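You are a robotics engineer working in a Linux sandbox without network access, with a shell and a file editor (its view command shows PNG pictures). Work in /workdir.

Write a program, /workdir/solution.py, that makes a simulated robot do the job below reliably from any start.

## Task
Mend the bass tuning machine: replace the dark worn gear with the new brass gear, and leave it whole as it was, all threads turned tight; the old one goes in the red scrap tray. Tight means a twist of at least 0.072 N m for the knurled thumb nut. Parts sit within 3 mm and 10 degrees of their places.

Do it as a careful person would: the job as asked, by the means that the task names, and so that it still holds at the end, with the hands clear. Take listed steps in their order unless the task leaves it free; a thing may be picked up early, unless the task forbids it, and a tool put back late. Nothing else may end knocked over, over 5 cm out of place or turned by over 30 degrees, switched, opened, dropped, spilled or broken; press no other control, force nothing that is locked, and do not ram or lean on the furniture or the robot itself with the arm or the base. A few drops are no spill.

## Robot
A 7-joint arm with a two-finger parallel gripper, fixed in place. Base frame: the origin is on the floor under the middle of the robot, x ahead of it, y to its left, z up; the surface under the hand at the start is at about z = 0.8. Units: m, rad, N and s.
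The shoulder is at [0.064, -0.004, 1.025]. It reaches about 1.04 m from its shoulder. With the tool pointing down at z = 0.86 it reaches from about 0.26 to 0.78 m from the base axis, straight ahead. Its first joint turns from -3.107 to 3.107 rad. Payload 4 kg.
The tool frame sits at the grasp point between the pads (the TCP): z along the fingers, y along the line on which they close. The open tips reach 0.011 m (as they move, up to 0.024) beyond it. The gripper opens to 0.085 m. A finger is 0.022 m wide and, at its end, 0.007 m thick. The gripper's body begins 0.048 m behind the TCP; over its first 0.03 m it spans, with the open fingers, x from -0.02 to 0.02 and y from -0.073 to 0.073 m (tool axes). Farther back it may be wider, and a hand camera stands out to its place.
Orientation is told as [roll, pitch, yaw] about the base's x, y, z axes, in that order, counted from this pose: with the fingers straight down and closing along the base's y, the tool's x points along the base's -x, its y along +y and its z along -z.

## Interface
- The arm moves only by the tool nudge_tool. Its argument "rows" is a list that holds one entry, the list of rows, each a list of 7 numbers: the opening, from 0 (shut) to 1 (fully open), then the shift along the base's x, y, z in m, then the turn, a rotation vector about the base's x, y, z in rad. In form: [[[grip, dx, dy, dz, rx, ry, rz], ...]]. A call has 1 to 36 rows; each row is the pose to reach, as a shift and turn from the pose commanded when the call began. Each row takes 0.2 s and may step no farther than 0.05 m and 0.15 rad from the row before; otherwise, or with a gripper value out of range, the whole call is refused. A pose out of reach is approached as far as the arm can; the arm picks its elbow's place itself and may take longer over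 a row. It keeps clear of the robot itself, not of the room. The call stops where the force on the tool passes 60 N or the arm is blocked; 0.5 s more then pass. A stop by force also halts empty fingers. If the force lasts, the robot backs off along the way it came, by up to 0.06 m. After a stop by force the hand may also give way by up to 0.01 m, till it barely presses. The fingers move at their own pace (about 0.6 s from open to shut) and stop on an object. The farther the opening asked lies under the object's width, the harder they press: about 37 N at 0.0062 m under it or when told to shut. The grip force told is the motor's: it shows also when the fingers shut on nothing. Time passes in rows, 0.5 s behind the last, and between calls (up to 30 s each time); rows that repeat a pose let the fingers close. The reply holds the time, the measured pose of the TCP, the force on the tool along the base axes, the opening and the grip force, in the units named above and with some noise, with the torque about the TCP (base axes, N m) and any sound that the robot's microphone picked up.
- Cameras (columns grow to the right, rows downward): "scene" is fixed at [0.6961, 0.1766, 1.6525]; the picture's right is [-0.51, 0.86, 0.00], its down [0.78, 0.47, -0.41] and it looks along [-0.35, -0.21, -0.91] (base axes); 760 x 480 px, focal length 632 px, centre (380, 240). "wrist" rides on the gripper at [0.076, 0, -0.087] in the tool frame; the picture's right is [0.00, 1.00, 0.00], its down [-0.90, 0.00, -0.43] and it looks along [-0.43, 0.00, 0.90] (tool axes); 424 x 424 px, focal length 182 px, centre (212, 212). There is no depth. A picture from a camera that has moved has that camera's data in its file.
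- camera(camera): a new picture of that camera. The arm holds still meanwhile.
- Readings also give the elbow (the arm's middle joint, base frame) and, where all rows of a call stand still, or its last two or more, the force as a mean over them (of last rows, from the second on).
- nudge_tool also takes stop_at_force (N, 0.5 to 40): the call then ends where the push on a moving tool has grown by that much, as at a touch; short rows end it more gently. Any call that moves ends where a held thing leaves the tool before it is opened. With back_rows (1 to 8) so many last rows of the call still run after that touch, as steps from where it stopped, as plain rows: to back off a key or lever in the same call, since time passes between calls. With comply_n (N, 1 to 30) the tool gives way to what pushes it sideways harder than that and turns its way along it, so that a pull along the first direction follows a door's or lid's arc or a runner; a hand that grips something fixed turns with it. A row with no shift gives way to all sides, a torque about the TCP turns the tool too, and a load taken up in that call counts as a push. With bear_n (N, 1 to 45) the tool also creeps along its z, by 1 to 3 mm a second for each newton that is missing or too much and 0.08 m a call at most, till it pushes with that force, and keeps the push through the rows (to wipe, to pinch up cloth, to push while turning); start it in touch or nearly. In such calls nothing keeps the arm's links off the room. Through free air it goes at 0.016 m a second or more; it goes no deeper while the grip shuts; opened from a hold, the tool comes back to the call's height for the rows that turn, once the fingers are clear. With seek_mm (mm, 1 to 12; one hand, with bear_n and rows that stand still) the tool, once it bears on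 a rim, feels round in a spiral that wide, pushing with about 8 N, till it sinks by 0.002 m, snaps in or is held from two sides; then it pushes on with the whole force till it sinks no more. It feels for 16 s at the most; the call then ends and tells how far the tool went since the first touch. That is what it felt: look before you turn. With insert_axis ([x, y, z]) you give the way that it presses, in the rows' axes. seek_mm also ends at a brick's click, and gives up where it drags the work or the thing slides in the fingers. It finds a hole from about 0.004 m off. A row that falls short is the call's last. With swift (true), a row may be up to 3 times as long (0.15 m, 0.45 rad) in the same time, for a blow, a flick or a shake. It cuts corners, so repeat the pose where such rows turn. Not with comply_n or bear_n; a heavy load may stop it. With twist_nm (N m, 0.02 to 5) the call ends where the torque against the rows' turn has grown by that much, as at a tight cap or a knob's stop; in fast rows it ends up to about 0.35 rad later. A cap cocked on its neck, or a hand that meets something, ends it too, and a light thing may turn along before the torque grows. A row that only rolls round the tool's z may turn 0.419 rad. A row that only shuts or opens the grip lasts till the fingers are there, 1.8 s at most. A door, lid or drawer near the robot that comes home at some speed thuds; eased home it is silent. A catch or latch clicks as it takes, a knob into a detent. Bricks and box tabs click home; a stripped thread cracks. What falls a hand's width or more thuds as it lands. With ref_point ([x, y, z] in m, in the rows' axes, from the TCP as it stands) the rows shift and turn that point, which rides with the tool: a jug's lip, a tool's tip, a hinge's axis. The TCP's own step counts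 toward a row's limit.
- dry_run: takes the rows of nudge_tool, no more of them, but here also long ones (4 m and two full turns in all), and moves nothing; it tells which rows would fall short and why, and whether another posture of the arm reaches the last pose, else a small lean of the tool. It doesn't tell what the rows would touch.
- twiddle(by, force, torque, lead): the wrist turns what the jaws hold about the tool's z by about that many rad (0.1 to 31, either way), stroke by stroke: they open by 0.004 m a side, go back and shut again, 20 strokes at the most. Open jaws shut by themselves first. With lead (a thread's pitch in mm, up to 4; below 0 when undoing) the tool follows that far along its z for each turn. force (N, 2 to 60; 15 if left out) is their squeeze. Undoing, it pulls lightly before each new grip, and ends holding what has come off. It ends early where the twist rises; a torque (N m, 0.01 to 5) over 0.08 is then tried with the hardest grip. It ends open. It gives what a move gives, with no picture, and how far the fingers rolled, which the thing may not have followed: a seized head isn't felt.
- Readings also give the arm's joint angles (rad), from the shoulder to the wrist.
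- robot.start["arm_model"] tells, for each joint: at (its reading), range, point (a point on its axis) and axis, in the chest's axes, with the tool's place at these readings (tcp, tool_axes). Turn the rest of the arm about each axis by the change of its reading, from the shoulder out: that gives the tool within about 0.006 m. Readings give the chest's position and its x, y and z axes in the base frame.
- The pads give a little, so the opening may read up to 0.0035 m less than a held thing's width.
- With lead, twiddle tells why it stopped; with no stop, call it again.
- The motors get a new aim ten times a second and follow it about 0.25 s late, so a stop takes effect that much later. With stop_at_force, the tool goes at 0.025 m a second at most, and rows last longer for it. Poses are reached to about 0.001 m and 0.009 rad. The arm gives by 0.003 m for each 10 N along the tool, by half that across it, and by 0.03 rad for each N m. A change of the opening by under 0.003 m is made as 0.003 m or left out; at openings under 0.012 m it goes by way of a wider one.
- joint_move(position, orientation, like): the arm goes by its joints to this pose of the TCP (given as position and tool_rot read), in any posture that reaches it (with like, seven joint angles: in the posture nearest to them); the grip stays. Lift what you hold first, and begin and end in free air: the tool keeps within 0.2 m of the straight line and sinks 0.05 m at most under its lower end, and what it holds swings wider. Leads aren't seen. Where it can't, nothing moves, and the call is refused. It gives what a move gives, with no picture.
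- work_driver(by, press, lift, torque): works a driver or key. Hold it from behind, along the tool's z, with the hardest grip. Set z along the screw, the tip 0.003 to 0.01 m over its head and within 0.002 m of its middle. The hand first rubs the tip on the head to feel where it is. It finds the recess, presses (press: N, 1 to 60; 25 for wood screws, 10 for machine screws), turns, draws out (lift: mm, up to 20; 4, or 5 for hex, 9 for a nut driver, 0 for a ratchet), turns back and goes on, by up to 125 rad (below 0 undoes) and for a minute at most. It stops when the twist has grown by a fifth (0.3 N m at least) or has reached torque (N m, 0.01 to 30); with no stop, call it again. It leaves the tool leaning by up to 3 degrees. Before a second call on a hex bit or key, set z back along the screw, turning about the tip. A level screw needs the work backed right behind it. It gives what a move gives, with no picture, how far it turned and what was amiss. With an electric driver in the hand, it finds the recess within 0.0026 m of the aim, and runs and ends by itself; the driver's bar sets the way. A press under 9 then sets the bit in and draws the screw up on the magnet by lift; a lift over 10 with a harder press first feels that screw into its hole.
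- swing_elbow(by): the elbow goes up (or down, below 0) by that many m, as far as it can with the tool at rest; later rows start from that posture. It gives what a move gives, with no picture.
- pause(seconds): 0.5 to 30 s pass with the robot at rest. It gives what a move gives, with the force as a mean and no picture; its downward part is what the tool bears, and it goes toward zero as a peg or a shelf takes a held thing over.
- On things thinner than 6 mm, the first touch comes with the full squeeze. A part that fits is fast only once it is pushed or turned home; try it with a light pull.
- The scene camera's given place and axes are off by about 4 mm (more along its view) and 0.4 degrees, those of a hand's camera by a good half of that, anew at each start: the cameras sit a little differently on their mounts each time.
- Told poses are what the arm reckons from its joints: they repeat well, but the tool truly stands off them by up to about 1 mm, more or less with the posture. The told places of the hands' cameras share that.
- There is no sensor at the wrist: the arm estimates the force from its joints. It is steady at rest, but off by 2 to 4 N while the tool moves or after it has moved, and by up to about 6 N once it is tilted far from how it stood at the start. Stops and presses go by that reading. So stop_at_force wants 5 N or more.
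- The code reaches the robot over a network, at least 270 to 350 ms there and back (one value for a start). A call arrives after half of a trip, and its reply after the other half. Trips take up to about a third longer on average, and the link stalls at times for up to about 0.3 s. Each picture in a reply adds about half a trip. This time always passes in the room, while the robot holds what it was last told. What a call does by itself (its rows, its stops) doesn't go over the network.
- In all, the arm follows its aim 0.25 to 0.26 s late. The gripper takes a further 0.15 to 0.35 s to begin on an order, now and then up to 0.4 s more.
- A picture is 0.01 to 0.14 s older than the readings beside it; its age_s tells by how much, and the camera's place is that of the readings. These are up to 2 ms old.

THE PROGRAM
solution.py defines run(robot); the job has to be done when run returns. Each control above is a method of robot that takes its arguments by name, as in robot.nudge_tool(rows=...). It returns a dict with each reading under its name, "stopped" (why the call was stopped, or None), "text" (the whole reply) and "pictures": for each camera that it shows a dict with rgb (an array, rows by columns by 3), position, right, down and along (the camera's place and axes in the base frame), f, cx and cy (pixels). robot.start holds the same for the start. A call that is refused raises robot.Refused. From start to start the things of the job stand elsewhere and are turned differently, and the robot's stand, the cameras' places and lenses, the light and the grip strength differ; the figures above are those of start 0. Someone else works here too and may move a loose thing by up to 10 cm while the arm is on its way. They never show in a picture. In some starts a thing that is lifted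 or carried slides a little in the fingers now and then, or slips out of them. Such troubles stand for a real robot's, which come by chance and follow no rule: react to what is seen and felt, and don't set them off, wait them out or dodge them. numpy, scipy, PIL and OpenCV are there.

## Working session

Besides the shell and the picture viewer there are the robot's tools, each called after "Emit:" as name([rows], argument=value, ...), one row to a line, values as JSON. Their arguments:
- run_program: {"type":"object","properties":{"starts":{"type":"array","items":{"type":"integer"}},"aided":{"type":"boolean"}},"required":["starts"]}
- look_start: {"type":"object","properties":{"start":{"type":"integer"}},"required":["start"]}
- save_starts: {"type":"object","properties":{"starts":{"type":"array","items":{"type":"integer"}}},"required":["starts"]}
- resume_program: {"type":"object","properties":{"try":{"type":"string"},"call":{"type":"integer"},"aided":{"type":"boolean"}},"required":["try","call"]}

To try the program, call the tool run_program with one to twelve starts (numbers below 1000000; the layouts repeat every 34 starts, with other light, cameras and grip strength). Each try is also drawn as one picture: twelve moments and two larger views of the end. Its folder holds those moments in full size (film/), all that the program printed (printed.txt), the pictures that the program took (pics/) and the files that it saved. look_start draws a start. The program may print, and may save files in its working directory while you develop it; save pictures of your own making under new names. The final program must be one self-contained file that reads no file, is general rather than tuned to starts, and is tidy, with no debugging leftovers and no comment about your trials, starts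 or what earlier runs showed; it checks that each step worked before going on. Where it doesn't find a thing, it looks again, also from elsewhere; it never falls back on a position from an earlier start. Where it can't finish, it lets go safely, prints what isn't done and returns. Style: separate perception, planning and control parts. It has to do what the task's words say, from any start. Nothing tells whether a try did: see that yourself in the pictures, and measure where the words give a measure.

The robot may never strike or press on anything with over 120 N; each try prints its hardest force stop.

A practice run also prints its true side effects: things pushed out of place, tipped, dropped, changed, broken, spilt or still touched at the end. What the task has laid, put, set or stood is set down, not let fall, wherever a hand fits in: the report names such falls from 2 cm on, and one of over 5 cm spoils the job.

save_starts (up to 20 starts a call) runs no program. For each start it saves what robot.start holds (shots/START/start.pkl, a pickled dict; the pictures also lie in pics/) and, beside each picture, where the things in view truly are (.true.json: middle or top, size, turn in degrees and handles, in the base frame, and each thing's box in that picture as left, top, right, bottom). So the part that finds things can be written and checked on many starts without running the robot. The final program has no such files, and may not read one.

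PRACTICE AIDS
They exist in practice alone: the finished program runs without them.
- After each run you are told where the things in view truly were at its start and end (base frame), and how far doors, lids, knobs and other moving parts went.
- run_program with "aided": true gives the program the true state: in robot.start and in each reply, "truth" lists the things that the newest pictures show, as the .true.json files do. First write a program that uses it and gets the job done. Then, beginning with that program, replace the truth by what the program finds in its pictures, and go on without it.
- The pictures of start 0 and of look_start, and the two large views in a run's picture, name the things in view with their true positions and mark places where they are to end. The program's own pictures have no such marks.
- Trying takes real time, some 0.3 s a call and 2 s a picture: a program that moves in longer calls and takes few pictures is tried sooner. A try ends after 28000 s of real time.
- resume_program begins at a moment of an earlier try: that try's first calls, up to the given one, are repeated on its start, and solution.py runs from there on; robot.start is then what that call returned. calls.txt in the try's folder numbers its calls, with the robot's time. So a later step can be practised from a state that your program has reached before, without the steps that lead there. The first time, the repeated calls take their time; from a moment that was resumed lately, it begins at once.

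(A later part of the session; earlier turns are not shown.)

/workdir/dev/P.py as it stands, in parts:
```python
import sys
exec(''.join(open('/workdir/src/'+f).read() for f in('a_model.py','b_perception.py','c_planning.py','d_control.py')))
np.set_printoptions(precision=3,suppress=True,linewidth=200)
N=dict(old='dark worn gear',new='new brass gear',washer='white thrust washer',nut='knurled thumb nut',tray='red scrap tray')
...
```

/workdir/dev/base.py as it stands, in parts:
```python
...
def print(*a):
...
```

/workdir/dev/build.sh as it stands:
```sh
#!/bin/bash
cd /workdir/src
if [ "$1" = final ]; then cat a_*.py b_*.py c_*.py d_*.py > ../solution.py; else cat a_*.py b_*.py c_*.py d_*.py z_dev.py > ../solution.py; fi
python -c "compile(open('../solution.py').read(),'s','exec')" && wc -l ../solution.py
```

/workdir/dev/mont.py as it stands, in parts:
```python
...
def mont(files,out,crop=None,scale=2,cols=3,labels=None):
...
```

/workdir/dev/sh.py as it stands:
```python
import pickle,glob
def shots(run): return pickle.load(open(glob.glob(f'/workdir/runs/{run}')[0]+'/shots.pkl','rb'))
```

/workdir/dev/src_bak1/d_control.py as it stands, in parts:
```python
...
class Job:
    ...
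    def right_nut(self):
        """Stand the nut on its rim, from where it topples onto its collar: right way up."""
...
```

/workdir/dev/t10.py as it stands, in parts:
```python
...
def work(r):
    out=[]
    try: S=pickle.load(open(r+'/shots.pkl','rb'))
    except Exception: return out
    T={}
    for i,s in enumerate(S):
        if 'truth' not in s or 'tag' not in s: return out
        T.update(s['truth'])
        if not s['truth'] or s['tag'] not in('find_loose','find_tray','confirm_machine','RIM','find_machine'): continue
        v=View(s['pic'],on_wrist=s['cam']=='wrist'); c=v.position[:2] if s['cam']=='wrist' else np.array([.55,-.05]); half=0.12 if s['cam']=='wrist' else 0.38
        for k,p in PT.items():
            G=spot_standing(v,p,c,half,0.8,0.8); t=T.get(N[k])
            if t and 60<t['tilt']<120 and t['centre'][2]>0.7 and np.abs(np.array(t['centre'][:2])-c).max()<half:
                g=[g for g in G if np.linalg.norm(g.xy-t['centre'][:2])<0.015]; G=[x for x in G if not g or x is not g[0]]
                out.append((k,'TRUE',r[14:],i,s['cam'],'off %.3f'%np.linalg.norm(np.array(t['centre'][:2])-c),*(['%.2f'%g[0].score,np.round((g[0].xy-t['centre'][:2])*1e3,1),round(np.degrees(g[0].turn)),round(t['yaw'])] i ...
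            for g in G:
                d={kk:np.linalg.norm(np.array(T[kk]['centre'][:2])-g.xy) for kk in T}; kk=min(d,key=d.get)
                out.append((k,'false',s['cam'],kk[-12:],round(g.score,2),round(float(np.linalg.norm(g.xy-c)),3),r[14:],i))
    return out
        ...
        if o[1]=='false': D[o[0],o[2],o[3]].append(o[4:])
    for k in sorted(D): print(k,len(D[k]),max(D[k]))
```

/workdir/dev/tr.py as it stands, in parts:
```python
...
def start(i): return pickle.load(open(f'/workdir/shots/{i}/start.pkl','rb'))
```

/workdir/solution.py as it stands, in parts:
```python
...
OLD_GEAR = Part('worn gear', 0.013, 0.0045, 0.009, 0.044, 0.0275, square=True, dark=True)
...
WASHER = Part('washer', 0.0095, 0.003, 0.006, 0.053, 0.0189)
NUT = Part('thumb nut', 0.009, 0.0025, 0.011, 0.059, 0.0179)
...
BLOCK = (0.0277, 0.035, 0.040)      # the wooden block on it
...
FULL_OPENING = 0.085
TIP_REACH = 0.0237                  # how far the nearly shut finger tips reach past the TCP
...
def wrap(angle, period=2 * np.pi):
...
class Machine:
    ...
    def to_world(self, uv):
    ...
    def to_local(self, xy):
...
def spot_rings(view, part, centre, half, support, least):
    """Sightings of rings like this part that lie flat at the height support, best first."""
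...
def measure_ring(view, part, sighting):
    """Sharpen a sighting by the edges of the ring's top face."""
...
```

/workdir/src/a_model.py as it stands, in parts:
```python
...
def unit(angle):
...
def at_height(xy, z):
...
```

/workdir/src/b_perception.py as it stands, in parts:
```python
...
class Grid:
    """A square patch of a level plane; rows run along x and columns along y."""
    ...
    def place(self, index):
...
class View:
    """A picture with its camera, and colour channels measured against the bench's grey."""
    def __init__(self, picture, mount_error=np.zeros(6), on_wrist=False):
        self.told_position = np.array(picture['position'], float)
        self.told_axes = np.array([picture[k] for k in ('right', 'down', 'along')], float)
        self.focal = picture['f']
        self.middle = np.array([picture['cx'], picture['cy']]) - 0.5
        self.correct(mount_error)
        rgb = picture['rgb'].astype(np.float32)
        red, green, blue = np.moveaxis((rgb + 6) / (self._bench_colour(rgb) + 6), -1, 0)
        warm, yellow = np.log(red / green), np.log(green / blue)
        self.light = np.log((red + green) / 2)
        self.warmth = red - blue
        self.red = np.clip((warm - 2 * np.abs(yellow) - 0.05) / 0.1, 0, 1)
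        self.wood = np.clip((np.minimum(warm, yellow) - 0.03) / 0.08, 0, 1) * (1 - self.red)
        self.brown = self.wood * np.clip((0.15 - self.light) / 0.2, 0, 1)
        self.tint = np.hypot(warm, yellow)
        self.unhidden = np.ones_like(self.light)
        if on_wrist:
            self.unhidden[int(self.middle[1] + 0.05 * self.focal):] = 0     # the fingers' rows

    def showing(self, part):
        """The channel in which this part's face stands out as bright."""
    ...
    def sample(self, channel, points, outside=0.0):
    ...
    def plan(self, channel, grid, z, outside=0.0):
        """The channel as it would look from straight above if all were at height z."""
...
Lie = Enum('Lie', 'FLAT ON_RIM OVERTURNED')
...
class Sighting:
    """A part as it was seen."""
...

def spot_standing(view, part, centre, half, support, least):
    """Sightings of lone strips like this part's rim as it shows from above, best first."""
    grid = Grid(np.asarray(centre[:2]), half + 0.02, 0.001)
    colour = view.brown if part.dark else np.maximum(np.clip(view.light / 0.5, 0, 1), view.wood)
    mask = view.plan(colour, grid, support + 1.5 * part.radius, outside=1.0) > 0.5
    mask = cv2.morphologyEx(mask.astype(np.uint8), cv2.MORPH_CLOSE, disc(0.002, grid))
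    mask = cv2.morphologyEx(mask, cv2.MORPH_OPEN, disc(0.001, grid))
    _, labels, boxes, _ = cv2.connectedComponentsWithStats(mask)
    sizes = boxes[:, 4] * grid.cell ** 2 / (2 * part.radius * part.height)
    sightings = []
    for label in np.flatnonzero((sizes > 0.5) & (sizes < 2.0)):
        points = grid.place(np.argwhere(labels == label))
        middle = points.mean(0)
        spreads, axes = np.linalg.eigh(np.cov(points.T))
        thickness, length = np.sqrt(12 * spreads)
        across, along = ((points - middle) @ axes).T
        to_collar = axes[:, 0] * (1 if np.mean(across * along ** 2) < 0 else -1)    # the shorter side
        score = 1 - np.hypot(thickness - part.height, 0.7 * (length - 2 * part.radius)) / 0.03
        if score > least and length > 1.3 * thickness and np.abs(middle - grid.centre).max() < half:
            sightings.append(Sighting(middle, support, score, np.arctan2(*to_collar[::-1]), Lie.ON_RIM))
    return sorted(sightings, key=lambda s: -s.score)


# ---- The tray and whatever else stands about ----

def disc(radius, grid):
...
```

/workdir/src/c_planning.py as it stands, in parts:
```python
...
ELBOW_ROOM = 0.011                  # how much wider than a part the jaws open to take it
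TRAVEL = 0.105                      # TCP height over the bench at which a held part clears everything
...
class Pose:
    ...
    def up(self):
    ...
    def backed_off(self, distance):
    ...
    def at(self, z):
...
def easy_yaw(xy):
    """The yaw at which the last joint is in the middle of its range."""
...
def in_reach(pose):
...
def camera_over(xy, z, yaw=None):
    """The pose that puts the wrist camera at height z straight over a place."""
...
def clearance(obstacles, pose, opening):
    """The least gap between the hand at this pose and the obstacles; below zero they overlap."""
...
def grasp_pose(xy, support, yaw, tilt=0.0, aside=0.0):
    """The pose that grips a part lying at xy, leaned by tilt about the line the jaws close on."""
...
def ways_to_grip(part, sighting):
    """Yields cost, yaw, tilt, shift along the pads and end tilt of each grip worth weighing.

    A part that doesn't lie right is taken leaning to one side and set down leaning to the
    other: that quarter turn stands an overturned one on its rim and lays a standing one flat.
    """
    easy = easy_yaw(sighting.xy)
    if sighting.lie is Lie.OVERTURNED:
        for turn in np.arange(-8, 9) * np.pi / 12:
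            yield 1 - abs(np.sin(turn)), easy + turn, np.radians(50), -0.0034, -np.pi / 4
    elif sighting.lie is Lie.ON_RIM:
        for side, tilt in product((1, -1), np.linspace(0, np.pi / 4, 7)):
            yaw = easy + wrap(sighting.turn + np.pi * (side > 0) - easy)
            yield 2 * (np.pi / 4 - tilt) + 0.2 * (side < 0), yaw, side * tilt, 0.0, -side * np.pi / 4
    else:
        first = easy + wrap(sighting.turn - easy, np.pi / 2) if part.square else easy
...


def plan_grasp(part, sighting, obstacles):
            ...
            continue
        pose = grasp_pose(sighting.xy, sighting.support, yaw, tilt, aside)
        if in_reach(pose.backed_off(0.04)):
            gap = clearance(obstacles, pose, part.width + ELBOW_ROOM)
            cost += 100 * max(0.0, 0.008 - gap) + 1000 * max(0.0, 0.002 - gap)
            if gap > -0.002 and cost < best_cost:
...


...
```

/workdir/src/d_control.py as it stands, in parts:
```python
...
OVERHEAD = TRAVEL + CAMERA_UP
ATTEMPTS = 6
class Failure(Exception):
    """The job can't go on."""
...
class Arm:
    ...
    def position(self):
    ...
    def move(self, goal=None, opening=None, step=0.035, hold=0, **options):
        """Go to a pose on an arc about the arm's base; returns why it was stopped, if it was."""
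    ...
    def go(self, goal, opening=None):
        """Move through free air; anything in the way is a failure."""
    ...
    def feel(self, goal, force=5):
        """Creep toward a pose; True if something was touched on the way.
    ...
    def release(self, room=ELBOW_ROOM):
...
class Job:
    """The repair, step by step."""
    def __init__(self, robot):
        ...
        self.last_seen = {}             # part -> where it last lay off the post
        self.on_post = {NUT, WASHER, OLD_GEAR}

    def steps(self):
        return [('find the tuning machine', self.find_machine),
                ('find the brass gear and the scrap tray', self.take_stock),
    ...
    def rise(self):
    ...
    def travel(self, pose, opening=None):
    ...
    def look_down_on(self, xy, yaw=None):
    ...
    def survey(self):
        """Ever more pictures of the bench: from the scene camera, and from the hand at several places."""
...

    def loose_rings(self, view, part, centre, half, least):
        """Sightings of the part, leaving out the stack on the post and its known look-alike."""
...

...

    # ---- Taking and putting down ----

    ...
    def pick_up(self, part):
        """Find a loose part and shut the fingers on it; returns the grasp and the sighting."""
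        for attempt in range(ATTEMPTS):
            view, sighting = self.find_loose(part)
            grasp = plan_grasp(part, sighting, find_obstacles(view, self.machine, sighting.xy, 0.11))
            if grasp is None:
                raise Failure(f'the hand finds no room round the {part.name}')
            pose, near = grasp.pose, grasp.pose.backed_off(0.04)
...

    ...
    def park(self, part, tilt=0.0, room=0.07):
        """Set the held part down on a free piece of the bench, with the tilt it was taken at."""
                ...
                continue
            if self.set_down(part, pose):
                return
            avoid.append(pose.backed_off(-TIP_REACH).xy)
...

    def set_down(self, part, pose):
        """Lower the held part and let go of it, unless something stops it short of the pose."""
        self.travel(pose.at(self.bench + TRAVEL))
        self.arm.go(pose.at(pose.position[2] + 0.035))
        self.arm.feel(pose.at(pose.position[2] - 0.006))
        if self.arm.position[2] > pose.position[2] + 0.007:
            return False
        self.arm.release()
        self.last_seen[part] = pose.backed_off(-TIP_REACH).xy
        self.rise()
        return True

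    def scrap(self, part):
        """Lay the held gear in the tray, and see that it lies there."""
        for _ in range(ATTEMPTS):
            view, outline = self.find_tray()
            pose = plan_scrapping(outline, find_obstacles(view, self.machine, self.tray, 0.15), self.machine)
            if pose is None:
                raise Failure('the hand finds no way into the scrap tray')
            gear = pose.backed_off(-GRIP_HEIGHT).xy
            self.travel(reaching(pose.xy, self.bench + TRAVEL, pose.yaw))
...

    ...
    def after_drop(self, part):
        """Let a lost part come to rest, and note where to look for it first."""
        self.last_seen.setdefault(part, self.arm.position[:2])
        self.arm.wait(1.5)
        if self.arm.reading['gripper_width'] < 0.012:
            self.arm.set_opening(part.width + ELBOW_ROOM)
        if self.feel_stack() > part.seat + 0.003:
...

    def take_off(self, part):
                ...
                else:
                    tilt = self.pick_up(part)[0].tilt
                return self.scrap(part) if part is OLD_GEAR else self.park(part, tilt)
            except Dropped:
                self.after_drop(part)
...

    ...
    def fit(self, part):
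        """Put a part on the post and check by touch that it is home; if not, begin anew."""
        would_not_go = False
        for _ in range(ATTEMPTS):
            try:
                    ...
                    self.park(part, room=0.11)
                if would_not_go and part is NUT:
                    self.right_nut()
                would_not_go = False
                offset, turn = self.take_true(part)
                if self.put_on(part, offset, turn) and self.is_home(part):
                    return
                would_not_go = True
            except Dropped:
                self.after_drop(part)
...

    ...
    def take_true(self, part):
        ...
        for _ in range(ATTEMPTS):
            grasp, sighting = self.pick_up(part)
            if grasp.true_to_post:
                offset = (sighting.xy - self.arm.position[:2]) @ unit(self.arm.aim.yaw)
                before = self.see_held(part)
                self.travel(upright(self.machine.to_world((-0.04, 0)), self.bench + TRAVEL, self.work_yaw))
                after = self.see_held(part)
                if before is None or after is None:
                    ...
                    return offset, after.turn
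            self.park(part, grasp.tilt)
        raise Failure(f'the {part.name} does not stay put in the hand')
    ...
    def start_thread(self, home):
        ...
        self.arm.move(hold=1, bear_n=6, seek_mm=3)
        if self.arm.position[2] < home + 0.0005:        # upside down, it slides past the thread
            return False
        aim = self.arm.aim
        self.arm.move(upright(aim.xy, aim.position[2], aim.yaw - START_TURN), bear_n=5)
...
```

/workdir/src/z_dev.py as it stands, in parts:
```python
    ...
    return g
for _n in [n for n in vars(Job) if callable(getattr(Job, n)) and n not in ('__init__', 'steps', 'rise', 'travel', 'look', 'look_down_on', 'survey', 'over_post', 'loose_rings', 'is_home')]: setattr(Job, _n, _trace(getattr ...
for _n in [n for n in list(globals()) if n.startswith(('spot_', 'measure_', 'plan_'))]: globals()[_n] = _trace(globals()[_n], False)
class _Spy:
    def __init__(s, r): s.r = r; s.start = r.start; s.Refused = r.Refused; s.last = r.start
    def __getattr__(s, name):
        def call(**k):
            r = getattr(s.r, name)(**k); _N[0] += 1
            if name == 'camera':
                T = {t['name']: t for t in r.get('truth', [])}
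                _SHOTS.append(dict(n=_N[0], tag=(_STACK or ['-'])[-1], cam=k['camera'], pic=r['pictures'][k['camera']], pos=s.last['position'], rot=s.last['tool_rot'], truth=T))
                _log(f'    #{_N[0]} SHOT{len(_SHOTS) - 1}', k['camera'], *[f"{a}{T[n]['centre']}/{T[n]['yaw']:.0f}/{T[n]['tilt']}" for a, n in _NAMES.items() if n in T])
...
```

```bash
cd /workdir/dev; sed -i "s/for kk in T}; kk/for kk in T if 'centre' in T[kk]}; kk/" t10.py; time python t10.py
```

```text
new TRUE 023_start21 27 wrist off 0.005 0.90 [-0.8 -1.8] 84 -7
new TRUE 023_start23 29 wrist off 0.007 0.86 [-0.7  3.6] 72 161
new TRUE 023_start3 26 wrist off 0.009 0.91 [ 0.2 -0.3] 67 156
new TRUE 023_start21 28 wrist off 0.018 0.91 [ 1.5 -1.2] 81 -7
new TRUE 023_start23 30 wrist off 0.019 0.90 [-2.3  0. ] 70 161
new TRUE 023_start3 27 wrist off 0.023 0.92 [ 1.7 -1.5] 64 156
new TRUE 023_start3 28 wrist off 0.063 MISS
new TRUE 023_start23 31 wrist off 0.066 MISS
new TRUE 023_start21 29 wrist off 0.068 MISS
new TRUE 023_start3 30 wrist off 0.069 MISS
new TRUE 023_start23 32 scene off 0.138 MISS
new TRUE 023_start21 30 scene off 0.157 MISS
new TRUE 023_start3 29 scene off 0.158 MISS
new TRUE 023_start3 36 scene off 0.158 MISS
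nut TRUE 022_start19 7 wrist off 0.003 MISS
nut TRUE 023_start3 12 wrist off 0.003 MISS
nut TRUE 023_start3 13 wrist off 0.014 0.85 [0.5 0.2] -83 173
nut TRUE 023_start3 35 wrist off 0.031 MISS
nut TRUE 022_start19 8 scene off 0.067 MISS
nut TRUE 022_start19 14 scene off 0.067 MISS
nut TRUE 022_start19 17 scene off 0.067 0.91 [-3.1  4. ] -24 -179
nut TRUE 022_start19 19 scene off 0.067 0.92 [-3.1  4.1] -21 -179
nut TRUE 022_start19 21 scene off 0.067 MISS
nut TRUE 022_start19 23 scene off 0.067 0.91 [-3.   4.1] -25 -179
nut TRUE 022_start19 25 scene off 0.067 0.92 [-3.3  4.3] -20 -179
nut TRUE 022_start19 27 scene off 0.067 MISS
nut TRUE 022_start19 13 wrist off 0.068 MISS
nut TRUE 022_start19 16 wrist off 0.070 0.85 [-2.5 -0.7] 101 -179
nut TRUE 023_start3 33 wrist off 0.070 MISS
nut TRUE 023_start3 14 wrist off 0.075 0.87 [-2.5  1.4] -84 173
nut TRUE 023_start3 15 scene off 0.146 0.85 [ 7.4 -5.2] -103 173
nut TRUE 023_start3 22 scene off 0.146 MISS
nut TRUE 023_start3 29 scene off 0.146 0.85 [ 7.3 -5.2] -102 173
nut TRUE 023_start3 36 scene off 0.146 MISS
old TRUE 023_start27 27 wrist off 0.004 0.98 [-3.4 -1.6] 71 161
old TRUE 023_start3 33 wrist off 0.005 0.97 [-0.9 -0.8] 77 -14
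old TRUE 023_start27 28 wrist off 0.015 0.98 [ 1.1 -3.9] 70 161
old TRUE 023_start3 34 wrist off 0.018 0.96 [ 1.4 -1.7] 75 -14
old TRUE 023_start3 35 wrist off 0.067 MISS
old TRUE 023_start27 29 wrist off 0.070 MISS
old TRUE 023_start3 36 scene off 0.096 MISS
old TRUE 023_start27 30 scene off 0.169 0.93 [-2.1 -4. ] 74 161
washer TRUE 023_start23 22 wrist off 0.005 0.95 [-0.2  3.4] 62 153
washer TRUE 023_start3 19 wrist off 0.008 0.96 [-1.3 -1.5] -89 -179
washer TRUE 023_start3 20 wrist off 0.009 0.95 [ 1.3 -1.1] -87 -179
washer TRUE 023_start23 23 wrist off 0.017 0.96 [-2.4  0.9] 63 153
washer TRUE 023_start3 35 wrist off 0.056 0.93 [-2.8 -1.3] -83 -179
washer TRUE 023_start23 24 wrist off 0.068 MISS
washer TRUE 023_start23 30 wrist off 0.069 0.94 [-3.5  1.7] 59 153
washer TRUE 023_start27 29 wrist off 0.070 0.97 [-4.6 -0.5] 172 -95
washer TRUE 023_start27 27 wrist off 0.072 0.86 [-3.5 -2.5] -10 -95
washer TRUE 023_start3 21 wrist off 0.079 MISS
washer TRUE 023_start3 22 scene off 0.093 0.95 [ 7.4 -6.1] -91 -179
washer TRUE 023_start3 29 scene off 0.093 0.91 [ 7.4 -5.6] -91 -179
washer TRUE 023_start3 36 scene off 0.093 0.94 [ 7.5 -6. ] -94 -179
washer TRUE 023_start27 30 scene off 0.154 0.88 [-1.2 -3.6] -1 -95
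washer TRUE 023_start23 25 scene off 0.158 MISS
washer TRUE 023_start23 32 scene off 0.158 0.92 [8.7 1.6] -124 153
('new', 'scene', ' tip cleaner') 5 (np.float64(0.94), 0.439, '023_start3', 29)
('new', 'scene', 'd scrap tray') 13 (np.float64(0.94), 0.253, '018_start8', 6)
('new', 'scene', 'd tuning peg') 7 (np.float64(0.97), 0.19, '018_start8', 4)
('new', 'scene', 'ed thumb nut') 19 (np.float64(0.96), 0.237, '022_start19', 27)
('new', 'scene', 'el iron tray') 10 (np.float64(0.9), 0.374, '023_start3', 36)
('new', 'scene', 'h tuning peg') 8 (np.float64(0.93), 0.439, '014_start3', 4)
('new', 'scene', 'hrust washer') 5 (np.float64(0.93), 0.203, '014_start9', 4)
('new', 'scene', 'k test probe') 1 (np.float64(0.86), 0.182, '014_start14', 0)
('new', 'scene', 'rk worn gear') 3 (np.float64(0.93), 0.172, '023_start27', 30)
('new', 'scene', 'spare pickup') 5 (np.float64(0.93), 0.446, '023_start21', 20)
('new', 'scene', 't tuning peg') 1 (np.float64(0.85), 0.209, '023_start7', 0)
('new', 'scene', 'volt battery') 33 (np.float64(0.87), 0.277, '023_start3', 36)
('new', 'scene', 'w brass gear') 11 (np.float64(0.92), 0.517, '018_start17', 0)
('new', 'wrist', 'd scrap tray') 13 (np.float64(0.95), 0.031, '023_start21', 4)
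('new', 'wrist', 'd test probe') 1 (np.float64(0.87), 0.085, '022_start19', 10)
('new', 'wrist', 'd tuning peg') 7 (np.float64(0.86), 0.037, '018_start31', 6)
('new', 'wrist', 'ed thumb nut') 6 (np.float64(0.95), 0.121, '023_start3', 1)
('new', 'wrist', 'hrust washer') 5 (np.float64(0.87), 0.112, '014_start10', 2)
('new', 'wrist', 'rk worn gear') 5 (np.float64(0.98), 0.012, '023_start27', 28)
('new', 'wrist', 't tuning peg') 3 (np.float64(0.91), 0.113, '014_start2', 6)
('new', 'wrist', 'volt battery') 4 (np.float64(0.85), 0.077, '014_start9', 24)
('new', 'wrist', 'w brass gear') 6 (np.float64(0.93), 0.132, '018_start26', 8)
('nut', 'scene', ' tip cleaner') 1 (np.float64(0.84), 0.436, '023_start3', 22)
('nut', 'scene', 'd scrap tray') 8 (np.float64(0.97), 0.082, '018_start16', 6)
('nut', 'scene', 'd tuning peg') 15 (np.float64(0.97), 0.153, '023_start23', 25)
('nut', 'scene', 'ed neck rest') 1 (np.float64(0.88), 0.437, '014_start3', 4)
('nut', 'scene', 'ed thumb nut') 23 (np.float64(0.93), 0.238, '018_start8', 0)
('nut', 'scene', 'el iron tray') 17 (np.float64(0.9), 0.343, '023_start3', 29)
('nut', 'scene', 'h tuning peg') 9 (np.float64(0.89), 0.321, '023_start3', 29)
('nut', 'scene', 'hrust washer') 11 (np.float64(0.94), 0.234, '023_start3', 22)
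('nut', 'scene', 'k test probe') 1 (np.float64(0.92), 0.184, '014_start14', 0)
('nut', 'scene', 'rk worn gear') 2 (np.float64(0.84), 0.152, '023_start3', 29)
('nut', 'scene', 'spare pickup') 5 (np.float64(0.91), 0.462, '018_start12', 4)
('nut', 'scene', 't tuning peg') 3 (np.float64(0.95), 0.249, '014_start6', 0)
('nut', 'scene', 'volt battery') 38 (np.float64(0.93), 0.332, '014_start6', 6)
('nut', 'scene', 'w brass gear') 16 (np.float64(0.96), 0.351, '018_start18', 0)
('nut', 'wrist', 'd scrap tray') 11 (np.float64(0.99), 0.117, '018_start20', 5)
('nut', 'wrist', 'd tuning peg') 10 (np.float64(0.95), 0.143, '018_start18', 1)
('nut', 'wrist', 'ed thumb nut') 10 (np.float64(0.97), 0.148, '014_start32', 14)
('nut', 'wrist', 'hrust washer') 15 (np.float64(0.99), 0.083, '023_start23', 26)
('nut', 'wrist', 'rk worn gear') 3 (np.float64(0.83), 0.004, '023_start3', 33)
('nut', 'wrist', 't tuning peg') 7 (np.float64(0.93), 0.03, '018_start31', 6)
('nut', 'wrist', 'volt battery') 2 (np.float64(0.94), 0.08, '014_start9', 24)
('nut', 'wrist', 'w brass gear') 8 (np.float64(0.96), 0.104, '023_start27', 19)
('old', 'scene', ' string post') 9 (np.float64(0.91), 0.236, '023_start7', 22)
('old', 'scene', 'd scrap tray') 1 (np.float64(0.89), 0.369, '018_start16', 0)
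('old', 'scene', 'd tuning peg') 6 (np.float64(0.94), 0.283, '018_start15', 0)
('old', 'scene', 'ed neck rest') 29 (np.float64(0.94), 0.348, '018_start16', 6)
('old', 'scene', 'ed thumb nut') 27 (np.float64(0.99), 0.171, '014_start6', 0)
('old', 'scene', 'el iron tray') 1 (np.float64(0.92), 0.377, '023_start21', 30)
('old', 'scene', 'h tuning peg') 8 (np.float64(0.92), 0.326, '023_start7', 15)
('old', 'scene', 'hrust washer') 18 (np.float64(0.98), 0.205, '023_start3', 22)
('old', 'scene', 'k test probe') 4 (np.float64(0.94), 0.136, '014_start3', 4)
('old', 'scene', 'rk worn gear') 2 (np.float64(0.91), 0.048, '023_start3', 36)
('old', 'scene', 'spare pickup') 2 (np.float64(0.94), 0.221, '022_start19', 21)
('old', 'scene', 't tuning peg') 5 (np.float64(0.94), 0.299, '023_start21', 0)
('old', 'scene', 'w brass gear') 10 (np.float64(0.92), 0.333, '014_start10', 0)
('old', 'wrist', ' string post') 1 (np.float64(0.84), 0.088, '018_start31', 5)
('old', 'wrist', 'd tuning peg') 1 (np.float64(0.9), 0.141, '014_start3', 1)
('old', 'wrist', 'ed thumb nut') 22 (np.float64(0.95), 0.043, '014_start8', 1)
('old', 'wrist', 'hrust washer') 17 (np.float64(0.93), 0.041, '023_start7', 1)
('old', 'wrist', 'k test probe') 1 (np.float64(0.88), 0.143, '023_start21', 18)
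('old', 'wrist', 'volt battery') 1 (np.float64(0.83), 0.108, '014_start9', 24)
('old', 'wrist', 'w brass gear') 11 (np.float64(0.97), 0.106, '018_start15', 2)
('washer', 'scene', ' tip cleaner') 5 (np.float64(0.91), 0.438, '014_start3', 6)
('washer', 'scene', 'ck test lead') 1 (np.float64(0.92), 0.362, '018_start17', 4)
('washer', 'scene', 'd scrap tray') 16 (np.float64(0.97), 0.28, '018_start9', 4)
('washer', 'scene', 'd test probe') 11 (np.float64(0.94), 0.266, '018_start18', 6)
('washer', 'scene', 'd tuning peg') 33 (np.float64(0.99), 0.174, '023_start21', 20)
('washer', 'scene', 'e index card') 1 (np.float64(0.87), 0.253, '022_start19', 19)
('washer', 'scene', 'ed neck rest') 7 (np.float64(0.95), 0.415, '014_start3', 4)
('washer', 'scene', 'ed thumb nut') 48 (np.float64(0.97), 0.208, '018_start17', 0)
('washer', 'scene', 'el iron tray') 25 (np.float64(0.96), 0.393, '014_start3', 6)
('washer', 'scene', 'h tuning peg') 15 (np.float64(0.94), 0.343, '014_start3', 4)
('washer', 'scene', 'hrust washer') 7 (np.float64(0.97), 0.246, '014_start10', 0)
('washer', 'scene', 'k test probe') 4 (np.float64(0.96), 0.273, '018_start19', 4)
('washer', 'scene', 'rk worn gear') 4 (np.float64(0.96), 0.259, '014_start9', 34)
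('washer', 'scene', 'spare pickup') 4 (np.float64(0.98), 0.453, '023_start21', 0)
('washer', 'scene', 't tuning peg') 9 (np.float64(0.95), 0.245, '014_start6', 6)
('washer', 'scene', 'volt battery') 36 (np.float64(0.95), 0.4, '014_start5', 4)
('washer', 'scene', 'w brass gear') 27 (np.float64(0.95), 0.4, '014_start5', 0)
('washer', 'wrist', 'd scrap tray') 13 (np.float64(0.96), 0.036, '018_start8', 5)
('washer', 'wrist', 'd test probe') 2 (np.float64(0.92), 0.063, '014_start6', 13)
('washer', 'wrist', 'd tuning peg') 18 (np.float64(0.98), 0.108, '014_start10', 14)
('washer', 'wrist', 'ed thumb nut') 22 (np.float64(1.0), 0.117, '014_start10', 27)
('washer', 'wrist', 'hrust washer') 6 (np.float64(0.91), 0.131, '014_start32', 8)
('washer', 'wrist', 'rk worn gear') 3 (np.float64(0.91), 0.116, '023_start3', 20)
('washer', 'wrist', 't tuning peg') 6 (np.float64(0.93), 0.039, '018_start9', 5)
('washer', 'wrist', 'volt battery') 2 (np.float64(0.97), 0.111, '014_start9', 24)
('washer', 'wrist', 'w brass gear') 10 (np.float64(0.96), 0.131, '014_start2', 8)
real	0m18.469s
user	0m31.021s
sys	0m1.870s
```

```bash
cd /workdir/dev; cat > t11.py <<'EOF'
from P import *
from sh import shots
from mont import mont
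ims=[];lab=[]
L=[('022_start19',7,'nut'),('023_start3',12,'nut'),('023_start3',13,'nut'),('022_start19',8,'nut'),('023_start3',15,'nut'),('023_start23',22,'washer'),('023_start23',29,'new'),('023_start27',27,'old')]
rows=[[],[],[]]
for r,i,k in L:
    s=shots(r)[i]; v=View(s['pic']); c=np.array(s['truth'][N[k]]['centre']); g=Grid(c[:2],0.025,0.0005)
    for j,(ch,lo,hi) in enumerate(((v.light,-0.6,0.8),(v.tint,0,0.25),(v.warmth,-0.1,0.3))):
        a=v.plan(ch,g,c[2]+0.004); rows[j].append(cv2.applyColorMap(cv2.resize(np.uint8(np.clip((a-lo)/(hi-lo),0,1)*255),(190,190)),cv2.COLORMAP_JET))
mont(sum(rows,[]),'/workdir/view/a.png',scale=1,cols=len(L),labels=['']*24)
EOF
python t11.py
```

```text
(no output)
```

View /workdir/view/a.png

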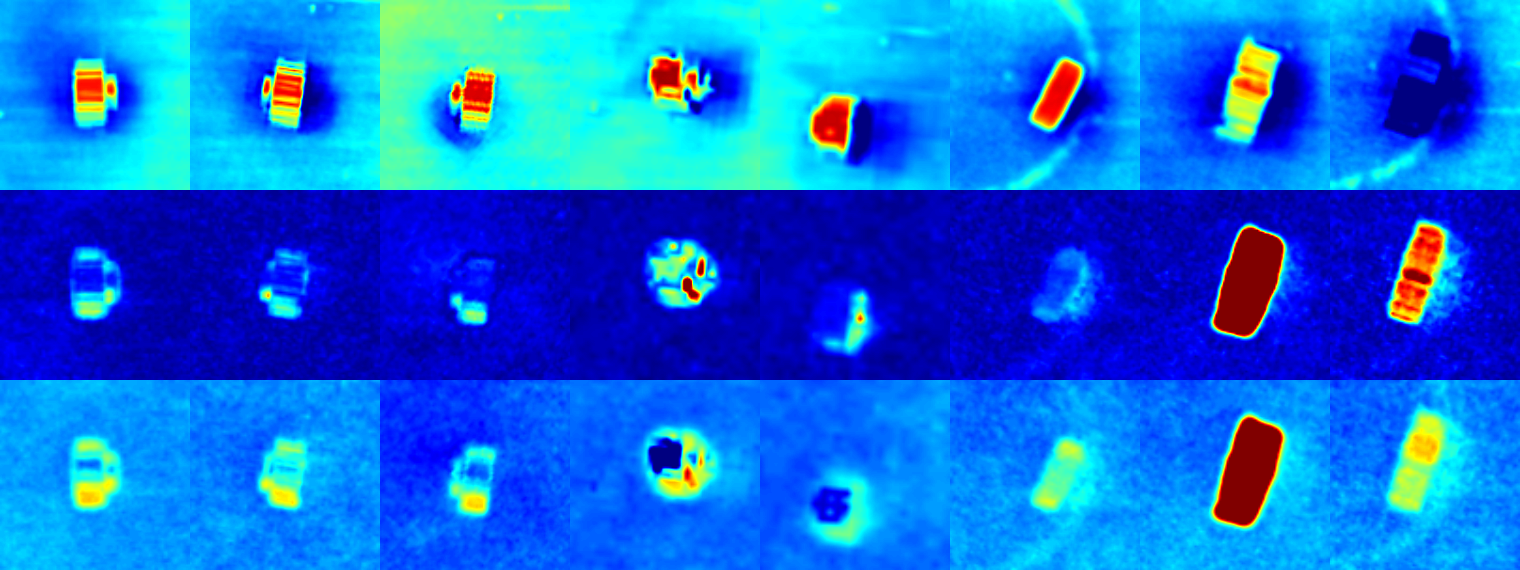

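```bash
cd /workdir/src; python - <<'EOF'
p=open('b_perception.py').read()
a=p.index('def spot_standing'); b=p.index('# ---- The tray and whatever else stands about ----')
p=p[:a]+'''def spot_standing(view, part, centre, half, support, least):
    """Sightings of lone strips on the bare bench that look like this part on its rim, best first."""
    grid, z = Grid(np.asarray(centre[:2]), half + 0.02, 0.001), support + 1.5 * part.radius
    contrast = cv2.morphologyEx(view.plan(view.showing(part), grid, z), cv2.MORPH_TOPHAT, disc(0.008, grid))
    mask = cv2.morphologyEx((contrast > 0.27).astype(np.uint8), cv2.MORPH_CLOSE, disc(0.001, grid))
    _, labels, boxes, _ = cv2.connectedComponentsWithStats(cv2.morphologyEx(mask, cv2.MORPH_OPEN, disc(0.001, grid)))
    sizes = boxes[:, 4] * grid.cell ** 2 / (2 * part.radius * part.height)
    sightings = []
    for label in np.flatnonzero((sizes > 0.5) & (sizes < 2.0)):
        points = grid.place(np.argwhere(labels == label))
        middle = points.mean(0)
        spreads, axes = np.linalg.eigh(np.cov(points.T))
        thickness, length = np.sqrt(12 * spreads)
        across, along = ((points - middle) @ axes).T
        to_collar = axes[:, 0] * (1 if np.mean(across * along ** 2) < 0 else -1)    # the shorter side
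        around = at_height(middle + (part.radius + 0.007) * unit(np.arange(24) * np.pi / 12), z)
        score = (view.sample(view.bare, around).mean()
                 - np.hypot(thickness - part.height, 0.7 * (length - 2 * part.radius)) / 0.06)
        if score > least and length > 1.3 * thickness and np.abs(middle - grid.centre).max() < half:
            sightings.append(Sighting(middle, support, score, np.arctan2(*to_collar[::-1]), Lie.ON_RIM))
    return sorted(sightings, key=lambda s: -s.score)


'''+p[b:]
p=p.replace("        self.tint = np.hypot(warm, yellow)\n","        self.tint = np.hypot(warm, yellow)\n        self.bare = np.float32((self.tint < 0.1) & (self.light > -0.7) & (self.light < 0.5))\n")
open('b_perception.py','w').write(p)
EOF
cd ../dev; sed -i "s/            for g in G:/            for g in [g for g in G if g.xy[0]<[t for n,t in T.items() if 'tuning peg' in n and 'centre' in t or n==N['old']][0]['centre'][0]+.05]:/" t10.py
python - <<'EOF'
s=open('t10.py').read()
s=s.replace("[t for n,t in T.items() if 'tuning peg' in n and 'centre' in t or n==N['old']][0]['centre'][0]+.05","px+.05")
s=s.replace("    T={}\n","    T={}\n    try: px=[s['truth'][N['old']]['centre'][0] for s in S if N['old'] in s['truth']][0]\n    except Exception: return out\n")
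s=s.replace("print(k,len(D[k]),max(D[k]))","print(*k,len(D[k]),*max(D[k]))")
open('t10.py','w').write(s)
EOF
time python t10.py | grep -v "scene off.*MISS"
```

```text
new TRUE 023_start21 27 wrist off 0.005 0.98 [-0.7 -1.8] 83 -7
new TRUE 023_start23 29 wrist off 0.007 0.97 [-1.   3.6] 73 161
new TRUE 023_start3 26 wrist off 0.009 0.98 [ 0.  -0.7] -114 156
new TRUE 023_start21 28 wrist off 0.018 0.99 [ 0.6 -0.8] 83 -7
new TRUE 023_start23 30 wrist off 0.019 0.99 [-3.3  0.6] 71 161
new TRUE 023_start3 27 wrist off 0.023 0.99 [ 1. -1.] -115 156
new TRUE 023_start3 28 wrist off 0.063 MISS
new TRUE 023_start23 31 wrist off 0.066 MISS
new TRUE 023_start21 29 wrist off 0.068 MISS
new TRUE 023_start3 30 wrist off 0.069 MISS
new TRUE 023_start3 29 scene off 0.158 0.86 [ 8.8 -5.2] 57 156
new TRUE 023_start3 36 scene off 0.158 0.87 [ 8.8 -5.2] 57 156
nut TRUE 022_start19 7 wrist off 0.003 0.97 [-0.5 -0.4] 88 -179
nut TRUE 023_start3 12 wrist off 0.003 0.96 [-0.3  0. ] -95 173
nut TRUE 023_start3 13 wrist off 0.014 MISS
nut TRUE 023_start3 35 wrist off 0.031 0.96 [-0.6  1. ] -94 173
nut TRUE 022_start19 8 scene off 0.067 0.96 [-3.6  3.7] -27 -179
nut TRUE 022_start19 17 scene off 0.067 0.96 [-3.7  3.7] -21 -179
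nut TRUE 022_start19 19 scene off 0.067 0.96 [-3.7  3.7] -22 -179
nut TRUE 022_start19 23 scene off 0.067 0.96 [-3.6  3.7] -21 -179
nut TRUE 022_start19 25 scene off 0.067 0.96 [-3.7  3.7] -22 -179
nut TRUE 022_start19 27 scene off 0.067 0.96 [-3.7  3.7] -22 -179
nut TRUE 022_start19 13 wrist off 0.068 MISS
nut TRUE 022_start19 16 wrist off 0.070 MISS
nut TRUE 023_start3 33 wrist off 0.070 MISS
nut TRUE 023_start3 14 wrist off 0.075 MISS
nut TRUE 023_start3 15 scene off 0.146 0.94 [ 7.6 -5.5] -106 173
nut TRUE 023_start3 22 scene off 0.146 0.94 [ 7.5 -5.4] -106 173
nut TRUE 023_start3 29 scene off 0.146 0.94 [ 7.5 -5.4] -106 173
old TRUE 023_start27 27 wrist off 0.004 0.99 [-3.3 -1.5] -109 161
old TRUE 023_start3 33 wrist off 0.005 0.98 [-0.8 -0.9] 76 -14
old TRUE 023_start27 28 wrist off 0.015 0.99 [ 1.  -3.9] 70 161
old TRUE 023_start3 34 wrist off 0.018 0.98 [ 1.3 -1.7] 74 -14
old TRUE 023_start3 35 wrist off 0.067 MISS
old TRUE 023_start27 29 wrist off 0.070 MISS
old TRUE 023_start27 30 scene off 0.169 0.97 [-2. -4.] 74 161
washer TRUE 023_start23 22 wrist off 0.005 0.97 [-0.1  3.2] 63 153
washer TRUE 023_start3 19 wrist off 0.008 0.98 [-0.7 -1.1] -90 -179
washer TRUE 023_start3 20 wrist off 0.009 0.98 [ 1.6 -1.3] 91 -179
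washer TRUE 023_start23 23 wrist off 0.017 0.98 [-2.1  0.7] 62 153
washer TRUE 023_start3 35 wrist off 0.056 0.96 [-2.6 -1.5] 95 -179
washer TRUE 023_start23 24 wrist off 0.068 MISS
washer TRUE 023_start23 30 wrist off 0.069 0.95 [-3.5  1.9] -122 153
washer TRUE 023_start27 29 wrist off 0.070 0.98 [-4.5  0. ] 172 -95
washer TRUE 023_start27 27 wrist off 0.072 0.98 [-5.  -2.6] 175 -95
washer TRUE 023_start3 21 wrist off 0.079 MISS
washer TRUE 023_start3 22 scene off 0.093 0.94 [ 7.4 -5.4] -91 -179
washer TRUE 023_start3 29 scene off 0.093 0.94 [ 7.5 -5.2] -90 -179
washer TRUE 023_start3 36 scene off 0.093 0.92 [ 7.8 -4.6] -92 -179
washer TRUE 023_start27 30 scene off 0.154 0.92 [-1.7 -4.3] -4 -95
washer TRUE 023_start23 32 scene off 0.158 0.95 [8.7 1.4] -120 153
new scene d scrap tray 1 0.85 0.343 014_start5 0
new scene ed thumb nut 10 0.87 0.073 022_start19 27
new scene hrust washer 5 0.92 0.153 023_start23 32
new scene rk worn gear 5 0.92 0.148 023_start3 22
new scene w brass gear 1 0.8 0.31 018_start16 0
new wrist ed thumb nut 7 0.87 0.003 023_start3 12
new wrist hrust washer 11 0.93 0.124 023_start27 21
new wrist k test probe 3 0.91 0.108 014_start2 1
new wrist rk worn gear 21 0.93 0.058 023_start7 14
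nut scene d scrap tray 1 0.91 0.346 014_start5 0
nut scene ed neck rest 1 0.85 0.222 018_start16 6
nut scene hrust washer 7 1.0 0.083 023_start3 36
nut scene rk worn gear 1 0.82 0.175 023_start27 30
nut scene w brass gear 1 0.91 0.223 014_start14 0
nut wrist hrust washer 12 0.98 0.083 023_start23 26
nut wrist k test probe 1 0.87 0.11 018_start26 3
nut wrist rk worn gear 3 0.95 0.015 023_start3 34
nut wrist w brass gear 7 0.91 0.009 023_start3 26
old scene spare pickup 1 0.8 0.251 022_start19 21
old wrist hrust washer 1 0.84 0.085 018_start19 7
old wrist w brass gear 2 0.98 0.087 023_start3 33
washer scene d scrap tray 1 0.86 0.346 014_start5 0
washer scene d tuning peg 1 0.86 0.181 023_start27 15
washer scene ed neck rest 1 0.85 0.222 018_start16 6
washer scene ed thumb nut 11 0.93 0.071 022_start19 27
washer scene hrust washer 4 0.88 0.023 023_start21 20
washer scene rk worn gear 2 0.85 0.174 023_start27 30
washer scene w brass gear 12 0.94 0.177 018_start20 6
washer wrist ed thumb nut 7 0.92 0.088 023_start3 19
washer wrist k test probe 2 0.92 0.11 018_start26 3
washer wrist rk worn gear 2 0.96 0.014 023_start3 34
real	0m27.420s
user	0m47.946s
sys	0m2.093s
```

```bash
cd /workdir; python - <<'EOF'
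import glob,re,collections
W=collections.defaultdict(list)
for r in sorted(glob.glob('runs/014*')+glob.glob('runs/018*')+glob.glob('runs/013*')):
    try: L=open(r+'/log.txt').read().split('\n')
    except: continue
    for i,l in enumerate(L):
        if l.startswith('> '): step=l
        if re.match(r'\s+= pick_up',l):
            k=[q for q in L[:i] if ' w ' in q][-1]; w=re.search(r' w (\S+) (\S+)',k)
            W[step[-9:]].append(float(w.group(1)))
for k,v in W.items(): print(k,sorted(v))
EOF
```

```text
(no output)
```

```bash
cd /workdir; python - <<'EOF'
import glob,re,collections
W=collections.defaultdict(list)
for r in sorted(glob.glob('runs/014*')+glob.glob('runs/018*')+glob.glob('runs/013*')):
    try: L=open(r+'/log.txt').read().split('\n')
    except: continue
    prev=0
    for i,l in enumerate(L):
        if l.startswith('> '): step=l
        w=re.search(r'nudge.* w (\S+) (\S+)',l)
        if w:
            f=float(w.group(2))
            if f>15 and prev<5: W[step[2:]].append(round(float(w.group(1))*1e3,1))
            prev=f
for k,v in W.items(): print(k,sorted(v))
EOF
```

```text
take_off [thumb nut] [16.6, 16.9, 17.6, 17.6, 17.6, 17.7, 17.7, 17.8, 17.9, 17.9, 17.9, 17.9, 17.9, 17.9, 17.9, 18.0, 18.0, 18.0, 18.0, 18.0, 18.0, 18.0, 18.0, 18.0, 18.1, 18.1, 18.1, 18.1]
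take_off [washer] [0.0, 4.8, 18.7, 18.7, 18.7, 18.7, 18.7, 18.7, 18.7, 18.8, 18.8, 18.8, 18.9, 18.9, 18.9, 18.9, 18.9, 18.9, 18.9, 18.9, 18.9, 18.9, 18.9, 18.9, 18.9, 18.9]
take_off [worn gear] [27.5, 27.5, 27.5, 27.5, 27.5, 27.5, 27.5, 27.5, 27.5, 27.5, 27.5, 27.5, 27.6, 27.6, 27.6, 27.6, 27.6, 27.6, 27.6, 27.6, 27.6, 27.7, 27.7, 27.7, 27.8, 27.8]
fit [brass gear] [27.2, 27.3, 27.5, 27.5, 27.5, 27.5, 27.5, 27.5, 27.5, 27.5, 27.5, 27.5, 27.5, 27.5, 27.6, 27.6, 27.6, 27.6, 27.6, 27.6, 27.6, 27.6, 27.6, 27.7, 27.7, 27.7, 27.7, 27.8, 27.8]
fit [washer] [17.6, 17.6, 17.8, 18.0, 18.2, 18.2, 18.4, 18.4, 18.5, 18.5, 18.7, 18.7, 18.7, 18.8, 18.9, 18.9, 18.9, 18.9, 18.9, 18.9, 18.9, 18.9, 18.9]
fit [thumb nut] [16.3, 16.3, 16.6, 16.6, 16.7, 16.8, 16.8, 16.8, 16.8, 16.9, 17.5, 17.5, 17.6, 17.6, 17.7, 17.7, 17.7, 17.7, 17.7, 17.9, 17.9, 18.1, 18.1]
```

```bash
cd /workdir/src; python - <<'EOF'
d=open('d_control.py').read()
def rep(a,b):
    global d
    assert d.count(a)==1,a
    d=d.replace(a,b)
a=d.index("    def loose_rings("); b=d.index("    # ---- Taking and putting down ----")
d=d[:a]+'''    def sightings(self, view, part, centre, half, least):
        """Sightings of a loose part, leaving out the stack on the post and the other loose parts."""
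        found = spot_rings(view, part, centre, half, self.bench, least)
        if part in self.upset:
            found += [s for s in spot_standing(view, part, centre, half, self.bench, 0.9)
                      if self.machine.to_local(s.xy)[0] < 0.05]
        others = [xy for other, xy in self.last_seen.items() if other is not part]
        return [s for s in found if np.any(np.abs(self.machine.to_local(s.xy)) > BLOCK[:2])
                and all(np.linalg.norm(s.xy - xy) > 0.014 for xy in others)]

    def find_loose(self, part):
        """Look down on a part that lies off the post; returns the picture and the sighting."""
        def guesses():
            if part in self.last_seen:
                yield self.last_seen[part]
            first = [] if part in self.last_seen else [self.overview]
            for view in chain(first, self.survey()):
                found = self.sightings(view, part, self.machine.to_world((-0.05, 0)), 0.38, 0.75)
                yield from (s.xy for s in found[:3])

        tried = []
        for xy in guesses():
            looks = sum(np.linalg.norm(xy - other) < 0.02 for other in tried)
            if looks < 2:
                tried.append(xy)
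                found = self.close_in_on(part, xy, turn=-1.0 * looks)
                if found:
                    self.last_seen[part] = found[1].xy
                    return found
        raise Failure(f'the {part.name} is nowhere to be seen')

    def close_in_on(self, part, xy, turn):
        """Follow a guess till the part shows beyond doubt right under the camera, or give it up."""
        for _ in range(3):
            yaw = easy_yaw(xy) + turn
            if not in_reach(camera_over(xy, self.bench + OVERHEAD, yaw)) or self.machine.to_local(xy)[0] > 0.3:
                break
            view = self.look_down_on(xy, yaw)
            found = self.sightings(view, part, xy, 0.11, 0.8)
            if not found:
                break
            best = max(found, key=lambda s: s.score - np.linalg.norm(s.xy - xy))
            if np.linalg.norm(best.xy - xy) > 0.02:
                xy = best.xy
            elif best.score < 0.92:
                break
            else:
                return view, measure_ring(view, part, best) if best.lie is Lie.FLAT else best
        return None

'''+d[b:]
rep("""        self.on_post = {NUT, WASHER, OLD_GEAR}
""","""        self.on_post = {NUT, WASHER, OLD_GEAR}
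        self.upset = set()              # parts that fell or were tipped, and may stand on their rims
        self.overturned = set()         # parts that were felt to be upside down
""")
rep("""            view, sighting = self.find_loose(part)
            grasp = plan_grasp""","""            view, sighting = self.find_loose(part)
            if part in self.overturned and sighting.lie is Lie.FLAT:
                sighting = replace(sighting, lie=Lie.OVERTURNED)
            grasp = plan_grasp""")
a=d.index("    def set_down("); b=d.index("    def scrap(")
d=d[:a]+'''    def set_down(self, part, pose):
        """Lower the held part and let go of it, unless something stops it short of the pose."""
        self.arm.go(pose.at(pose.position[2] + 0.025))
        self.arm.feel(pose.at(pose.position[2] - 0.006))
        if self.arm.position[2] > pose.position[2] + 0.007:
            return False
        self.arm.release()
        self.last_seen[part] = pose.backed_off(-TIP_REACH).xy
        self.rise()
        return True

    def tip_over(self, part, grasp, sighting):
        """Give the held part a quarter turn just over the spot where it lay."""
        self.overturned.discard(part)
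        self.upset.add(part)
        self.arm.move(self.arm.aim.at(self.arm.aim.position[2] + 0.025), step=0.005)
        if not self.set_down(part, grasp_pose(sighting.xy, sighting.support, grasp.pose.yaw, grasp.end_tilt)):
            self.park(part, grasp.end_tilt)

'''+d[b:]
rep("""            if self.set_down(part, pose):
""","""            self.travel(pose.at(self.bench + TRAVEL))
            self.arm.go(pose.at(pose.position[2] + 0.035))
            if self.set_down(part, pose):
""")
rep("""        self.arm.go(pose.at(pose.position[2] + 0.025))
        self.arm.feel(pose.at(pose.position[2] - 0.006))
""","""        self.arm.feel(pose.at(pose.position[2] - 0.006))
""")
rep("""        self.arm.move(self.arm.aim.at(self.arm.aim.position[2] + 0.025), step=0.005)
        if not self.set_down(part, grasp_pose(sighting.xy, sighting.support, grasp.pose.yaw, grasp.end_tilt)):
""","""        end = grasp_pose(sighting.xy, sighting.support, grasp.pose.yaw, grasp.end_tilt)
        for pose in (grasp.pose, end):
            self.arm.move(pose.at(pose.position[2] + 0.022), step=0.005)
        if not self.set_down(part, end):
""")
rep("""        self.last_seen.setdefault(part, self.arm.position[:2])
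""","""        self.last_seen.setdefault(part, self.arm.position[:2])
        self.overturned.discard(part)
        self.upset.add(part)
""")
rep("""                    tilt = self.pick_up(part)[0].tilt
                return self.scrap(part) if part is OLD_GEAR else self.park(part, tilt)
""","""                    tilt = self.pick_up(part)[0].end_tilt
                if part is OLD_GEAR and abs(tilt) < 0.11:
                    return self.scrap(part)
                self.park(part, tilt)
                if part is not OLD_GEAR:
                    return
""")
rep("""        would_not_go = False
        for _ in range(ATTEMPTS):""","""        for _ in range(ATTEMPTS):""")
rep("""                if would_not_go and part is NUT:
                    self.right_nut()
                would_not_go = False
""","")
rep("""                would_not_go = True
""","")
rep("""            grasp, sighting = self.pick_up(part)
            if grasp.true_to_post:
""","""            grasp, sighting = self.pick_up(part)
            if sighting.lie is Lie.OVERTURNED:
                self.tip_over(part, grasp, sighting)
                continue
            if grasp.true_to_post:
""")
rep("self.park(part, grasp.tilt)","self.park(part, grasp.end_tilt)")
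rep("""        if self.arm.position[2] < home + 0.0005:        # upside down, it slides past the thread
            return False""","""        if self.arm.position[2] < home + 0.0005:        # upside down, it slides past the thread
            self.overturned.add(NUT)
            return False""")
open('d_control.py','w').write(d)

p=open('c_planning.py').read()
p=p.replace("""        for side, tilt in product((1, -1), np.linspace(0, np.pi / 4, 7)):
            yaw = easy + wrap(sighting.turn + np.pi * (side > 0) - easy)
            yield 2 * (np.pi / 4 - tilt) + 0.2 * (side < 0), yaw, side * tilt, 0.0, -side * np.pi / 4""","""        for side, tilt in product((1, -1), np.linspace(0, 0.55, 6)):
            yaw = easy + wrap(sighting.turn + np.pi * (side > 0) - easy)
            yield 2 * (0.55 - tilt), yaw, side * tilt, -0.002 * side * tilt, -side * np.pi / 4""")
p=p.replace("""        if in_reach(pose.backed_off(0.04)):
            gap = clearance(obstacles, pose, part.width + ELBOW_ROOM)
""","""        poses = [pose]
        if sighting.lie is Lie.OVERTURNED:
            poses.append(grasp_pose(sighting.xy, sighting.support, yaw, end_tilt))
        if all(in_reach(p.backed_off(0.04)) for p in poses):
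            gap = min(clearance(obstacles, p, part.width + ELBOW_ROOM) for p in poses)
""")
open('c_planning.py','w').write(p)

z=open('z_dev.py').read()
z=z.replace("'loose_rings'","'sightings'")
z=z.replace("""        def call(**k):
            r = getattr(s.r, name)(**k); _N[0] += 1
""","""        def call(**k):
            inj = _INJECT and name == 'nudge_tool' and s.inject(k)
            r = getattr(s.r, name)(**k); _N[0] += 1
            if inj: r = dict(r, stopped='INJ the held thing left the tool')
""")
z=z.replace("""class _Spy:
""","""_INJECT = 0
_JOBS = []; _init = Job.__init__
def _init2(self, robot): _init(self, robot); _JOBS.append(self)
Job.__init__ = _init2
class _Spy:
    left = None; count = 0; rng = None
    def inject(s, k):
        if s.rng is None: s.rng = np.random.default_rng(int(s.start['pictures']['scene']['rgb'].sum()) + _INJECT)
        arm = _JOBS[-1].arm
        if arm.held is None or s.count >= 4: s.left = None; return False
        if s.left is None: s.left = int(s.rng.integers(3, 36)) if s.rng.random() < 0.6 else 10 ** 6
        rows = k['rows'][0]
        if 'bear_n' in k or 'start_thread' in _STACK or 'seek_seat' in _STACK or 'tip_over' in _STACK or rows[0][0] > 0 or np.abs(rows[-1][1:]).max() < 1e-4: return False
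        if s.left >= len(rows): s.left -= len(rows); return False
        n, s.left = s.left, None; s.count += 1
        rows = (rows + rows[-1:] * 12)[:n + 3]; rows = rows + rows[-1:] * 7
        rows = [[(arm.held.width + 0.008) / FULL_OPENING if n <= i < n + 4 else 0.0] + list(r[1:]) for i, r in enumerate(rows)]
        k.clear(); k['rows'] = [rows[-36:]]
        return True
""")
open('z_dev.py','w').write(z)
EOF
cat > ../dev/inj.sh <<'EOF'
#!/bin/bash
/workdir/dev/build.sh; sed -i "s/^_INJECT = 0/_INJECT = $1/" /workdir/solution.py
EOF
chmod +x ../dev/inj.sh; ../dev/inj.sh 1
```

```text
1401 ../solution.py
```

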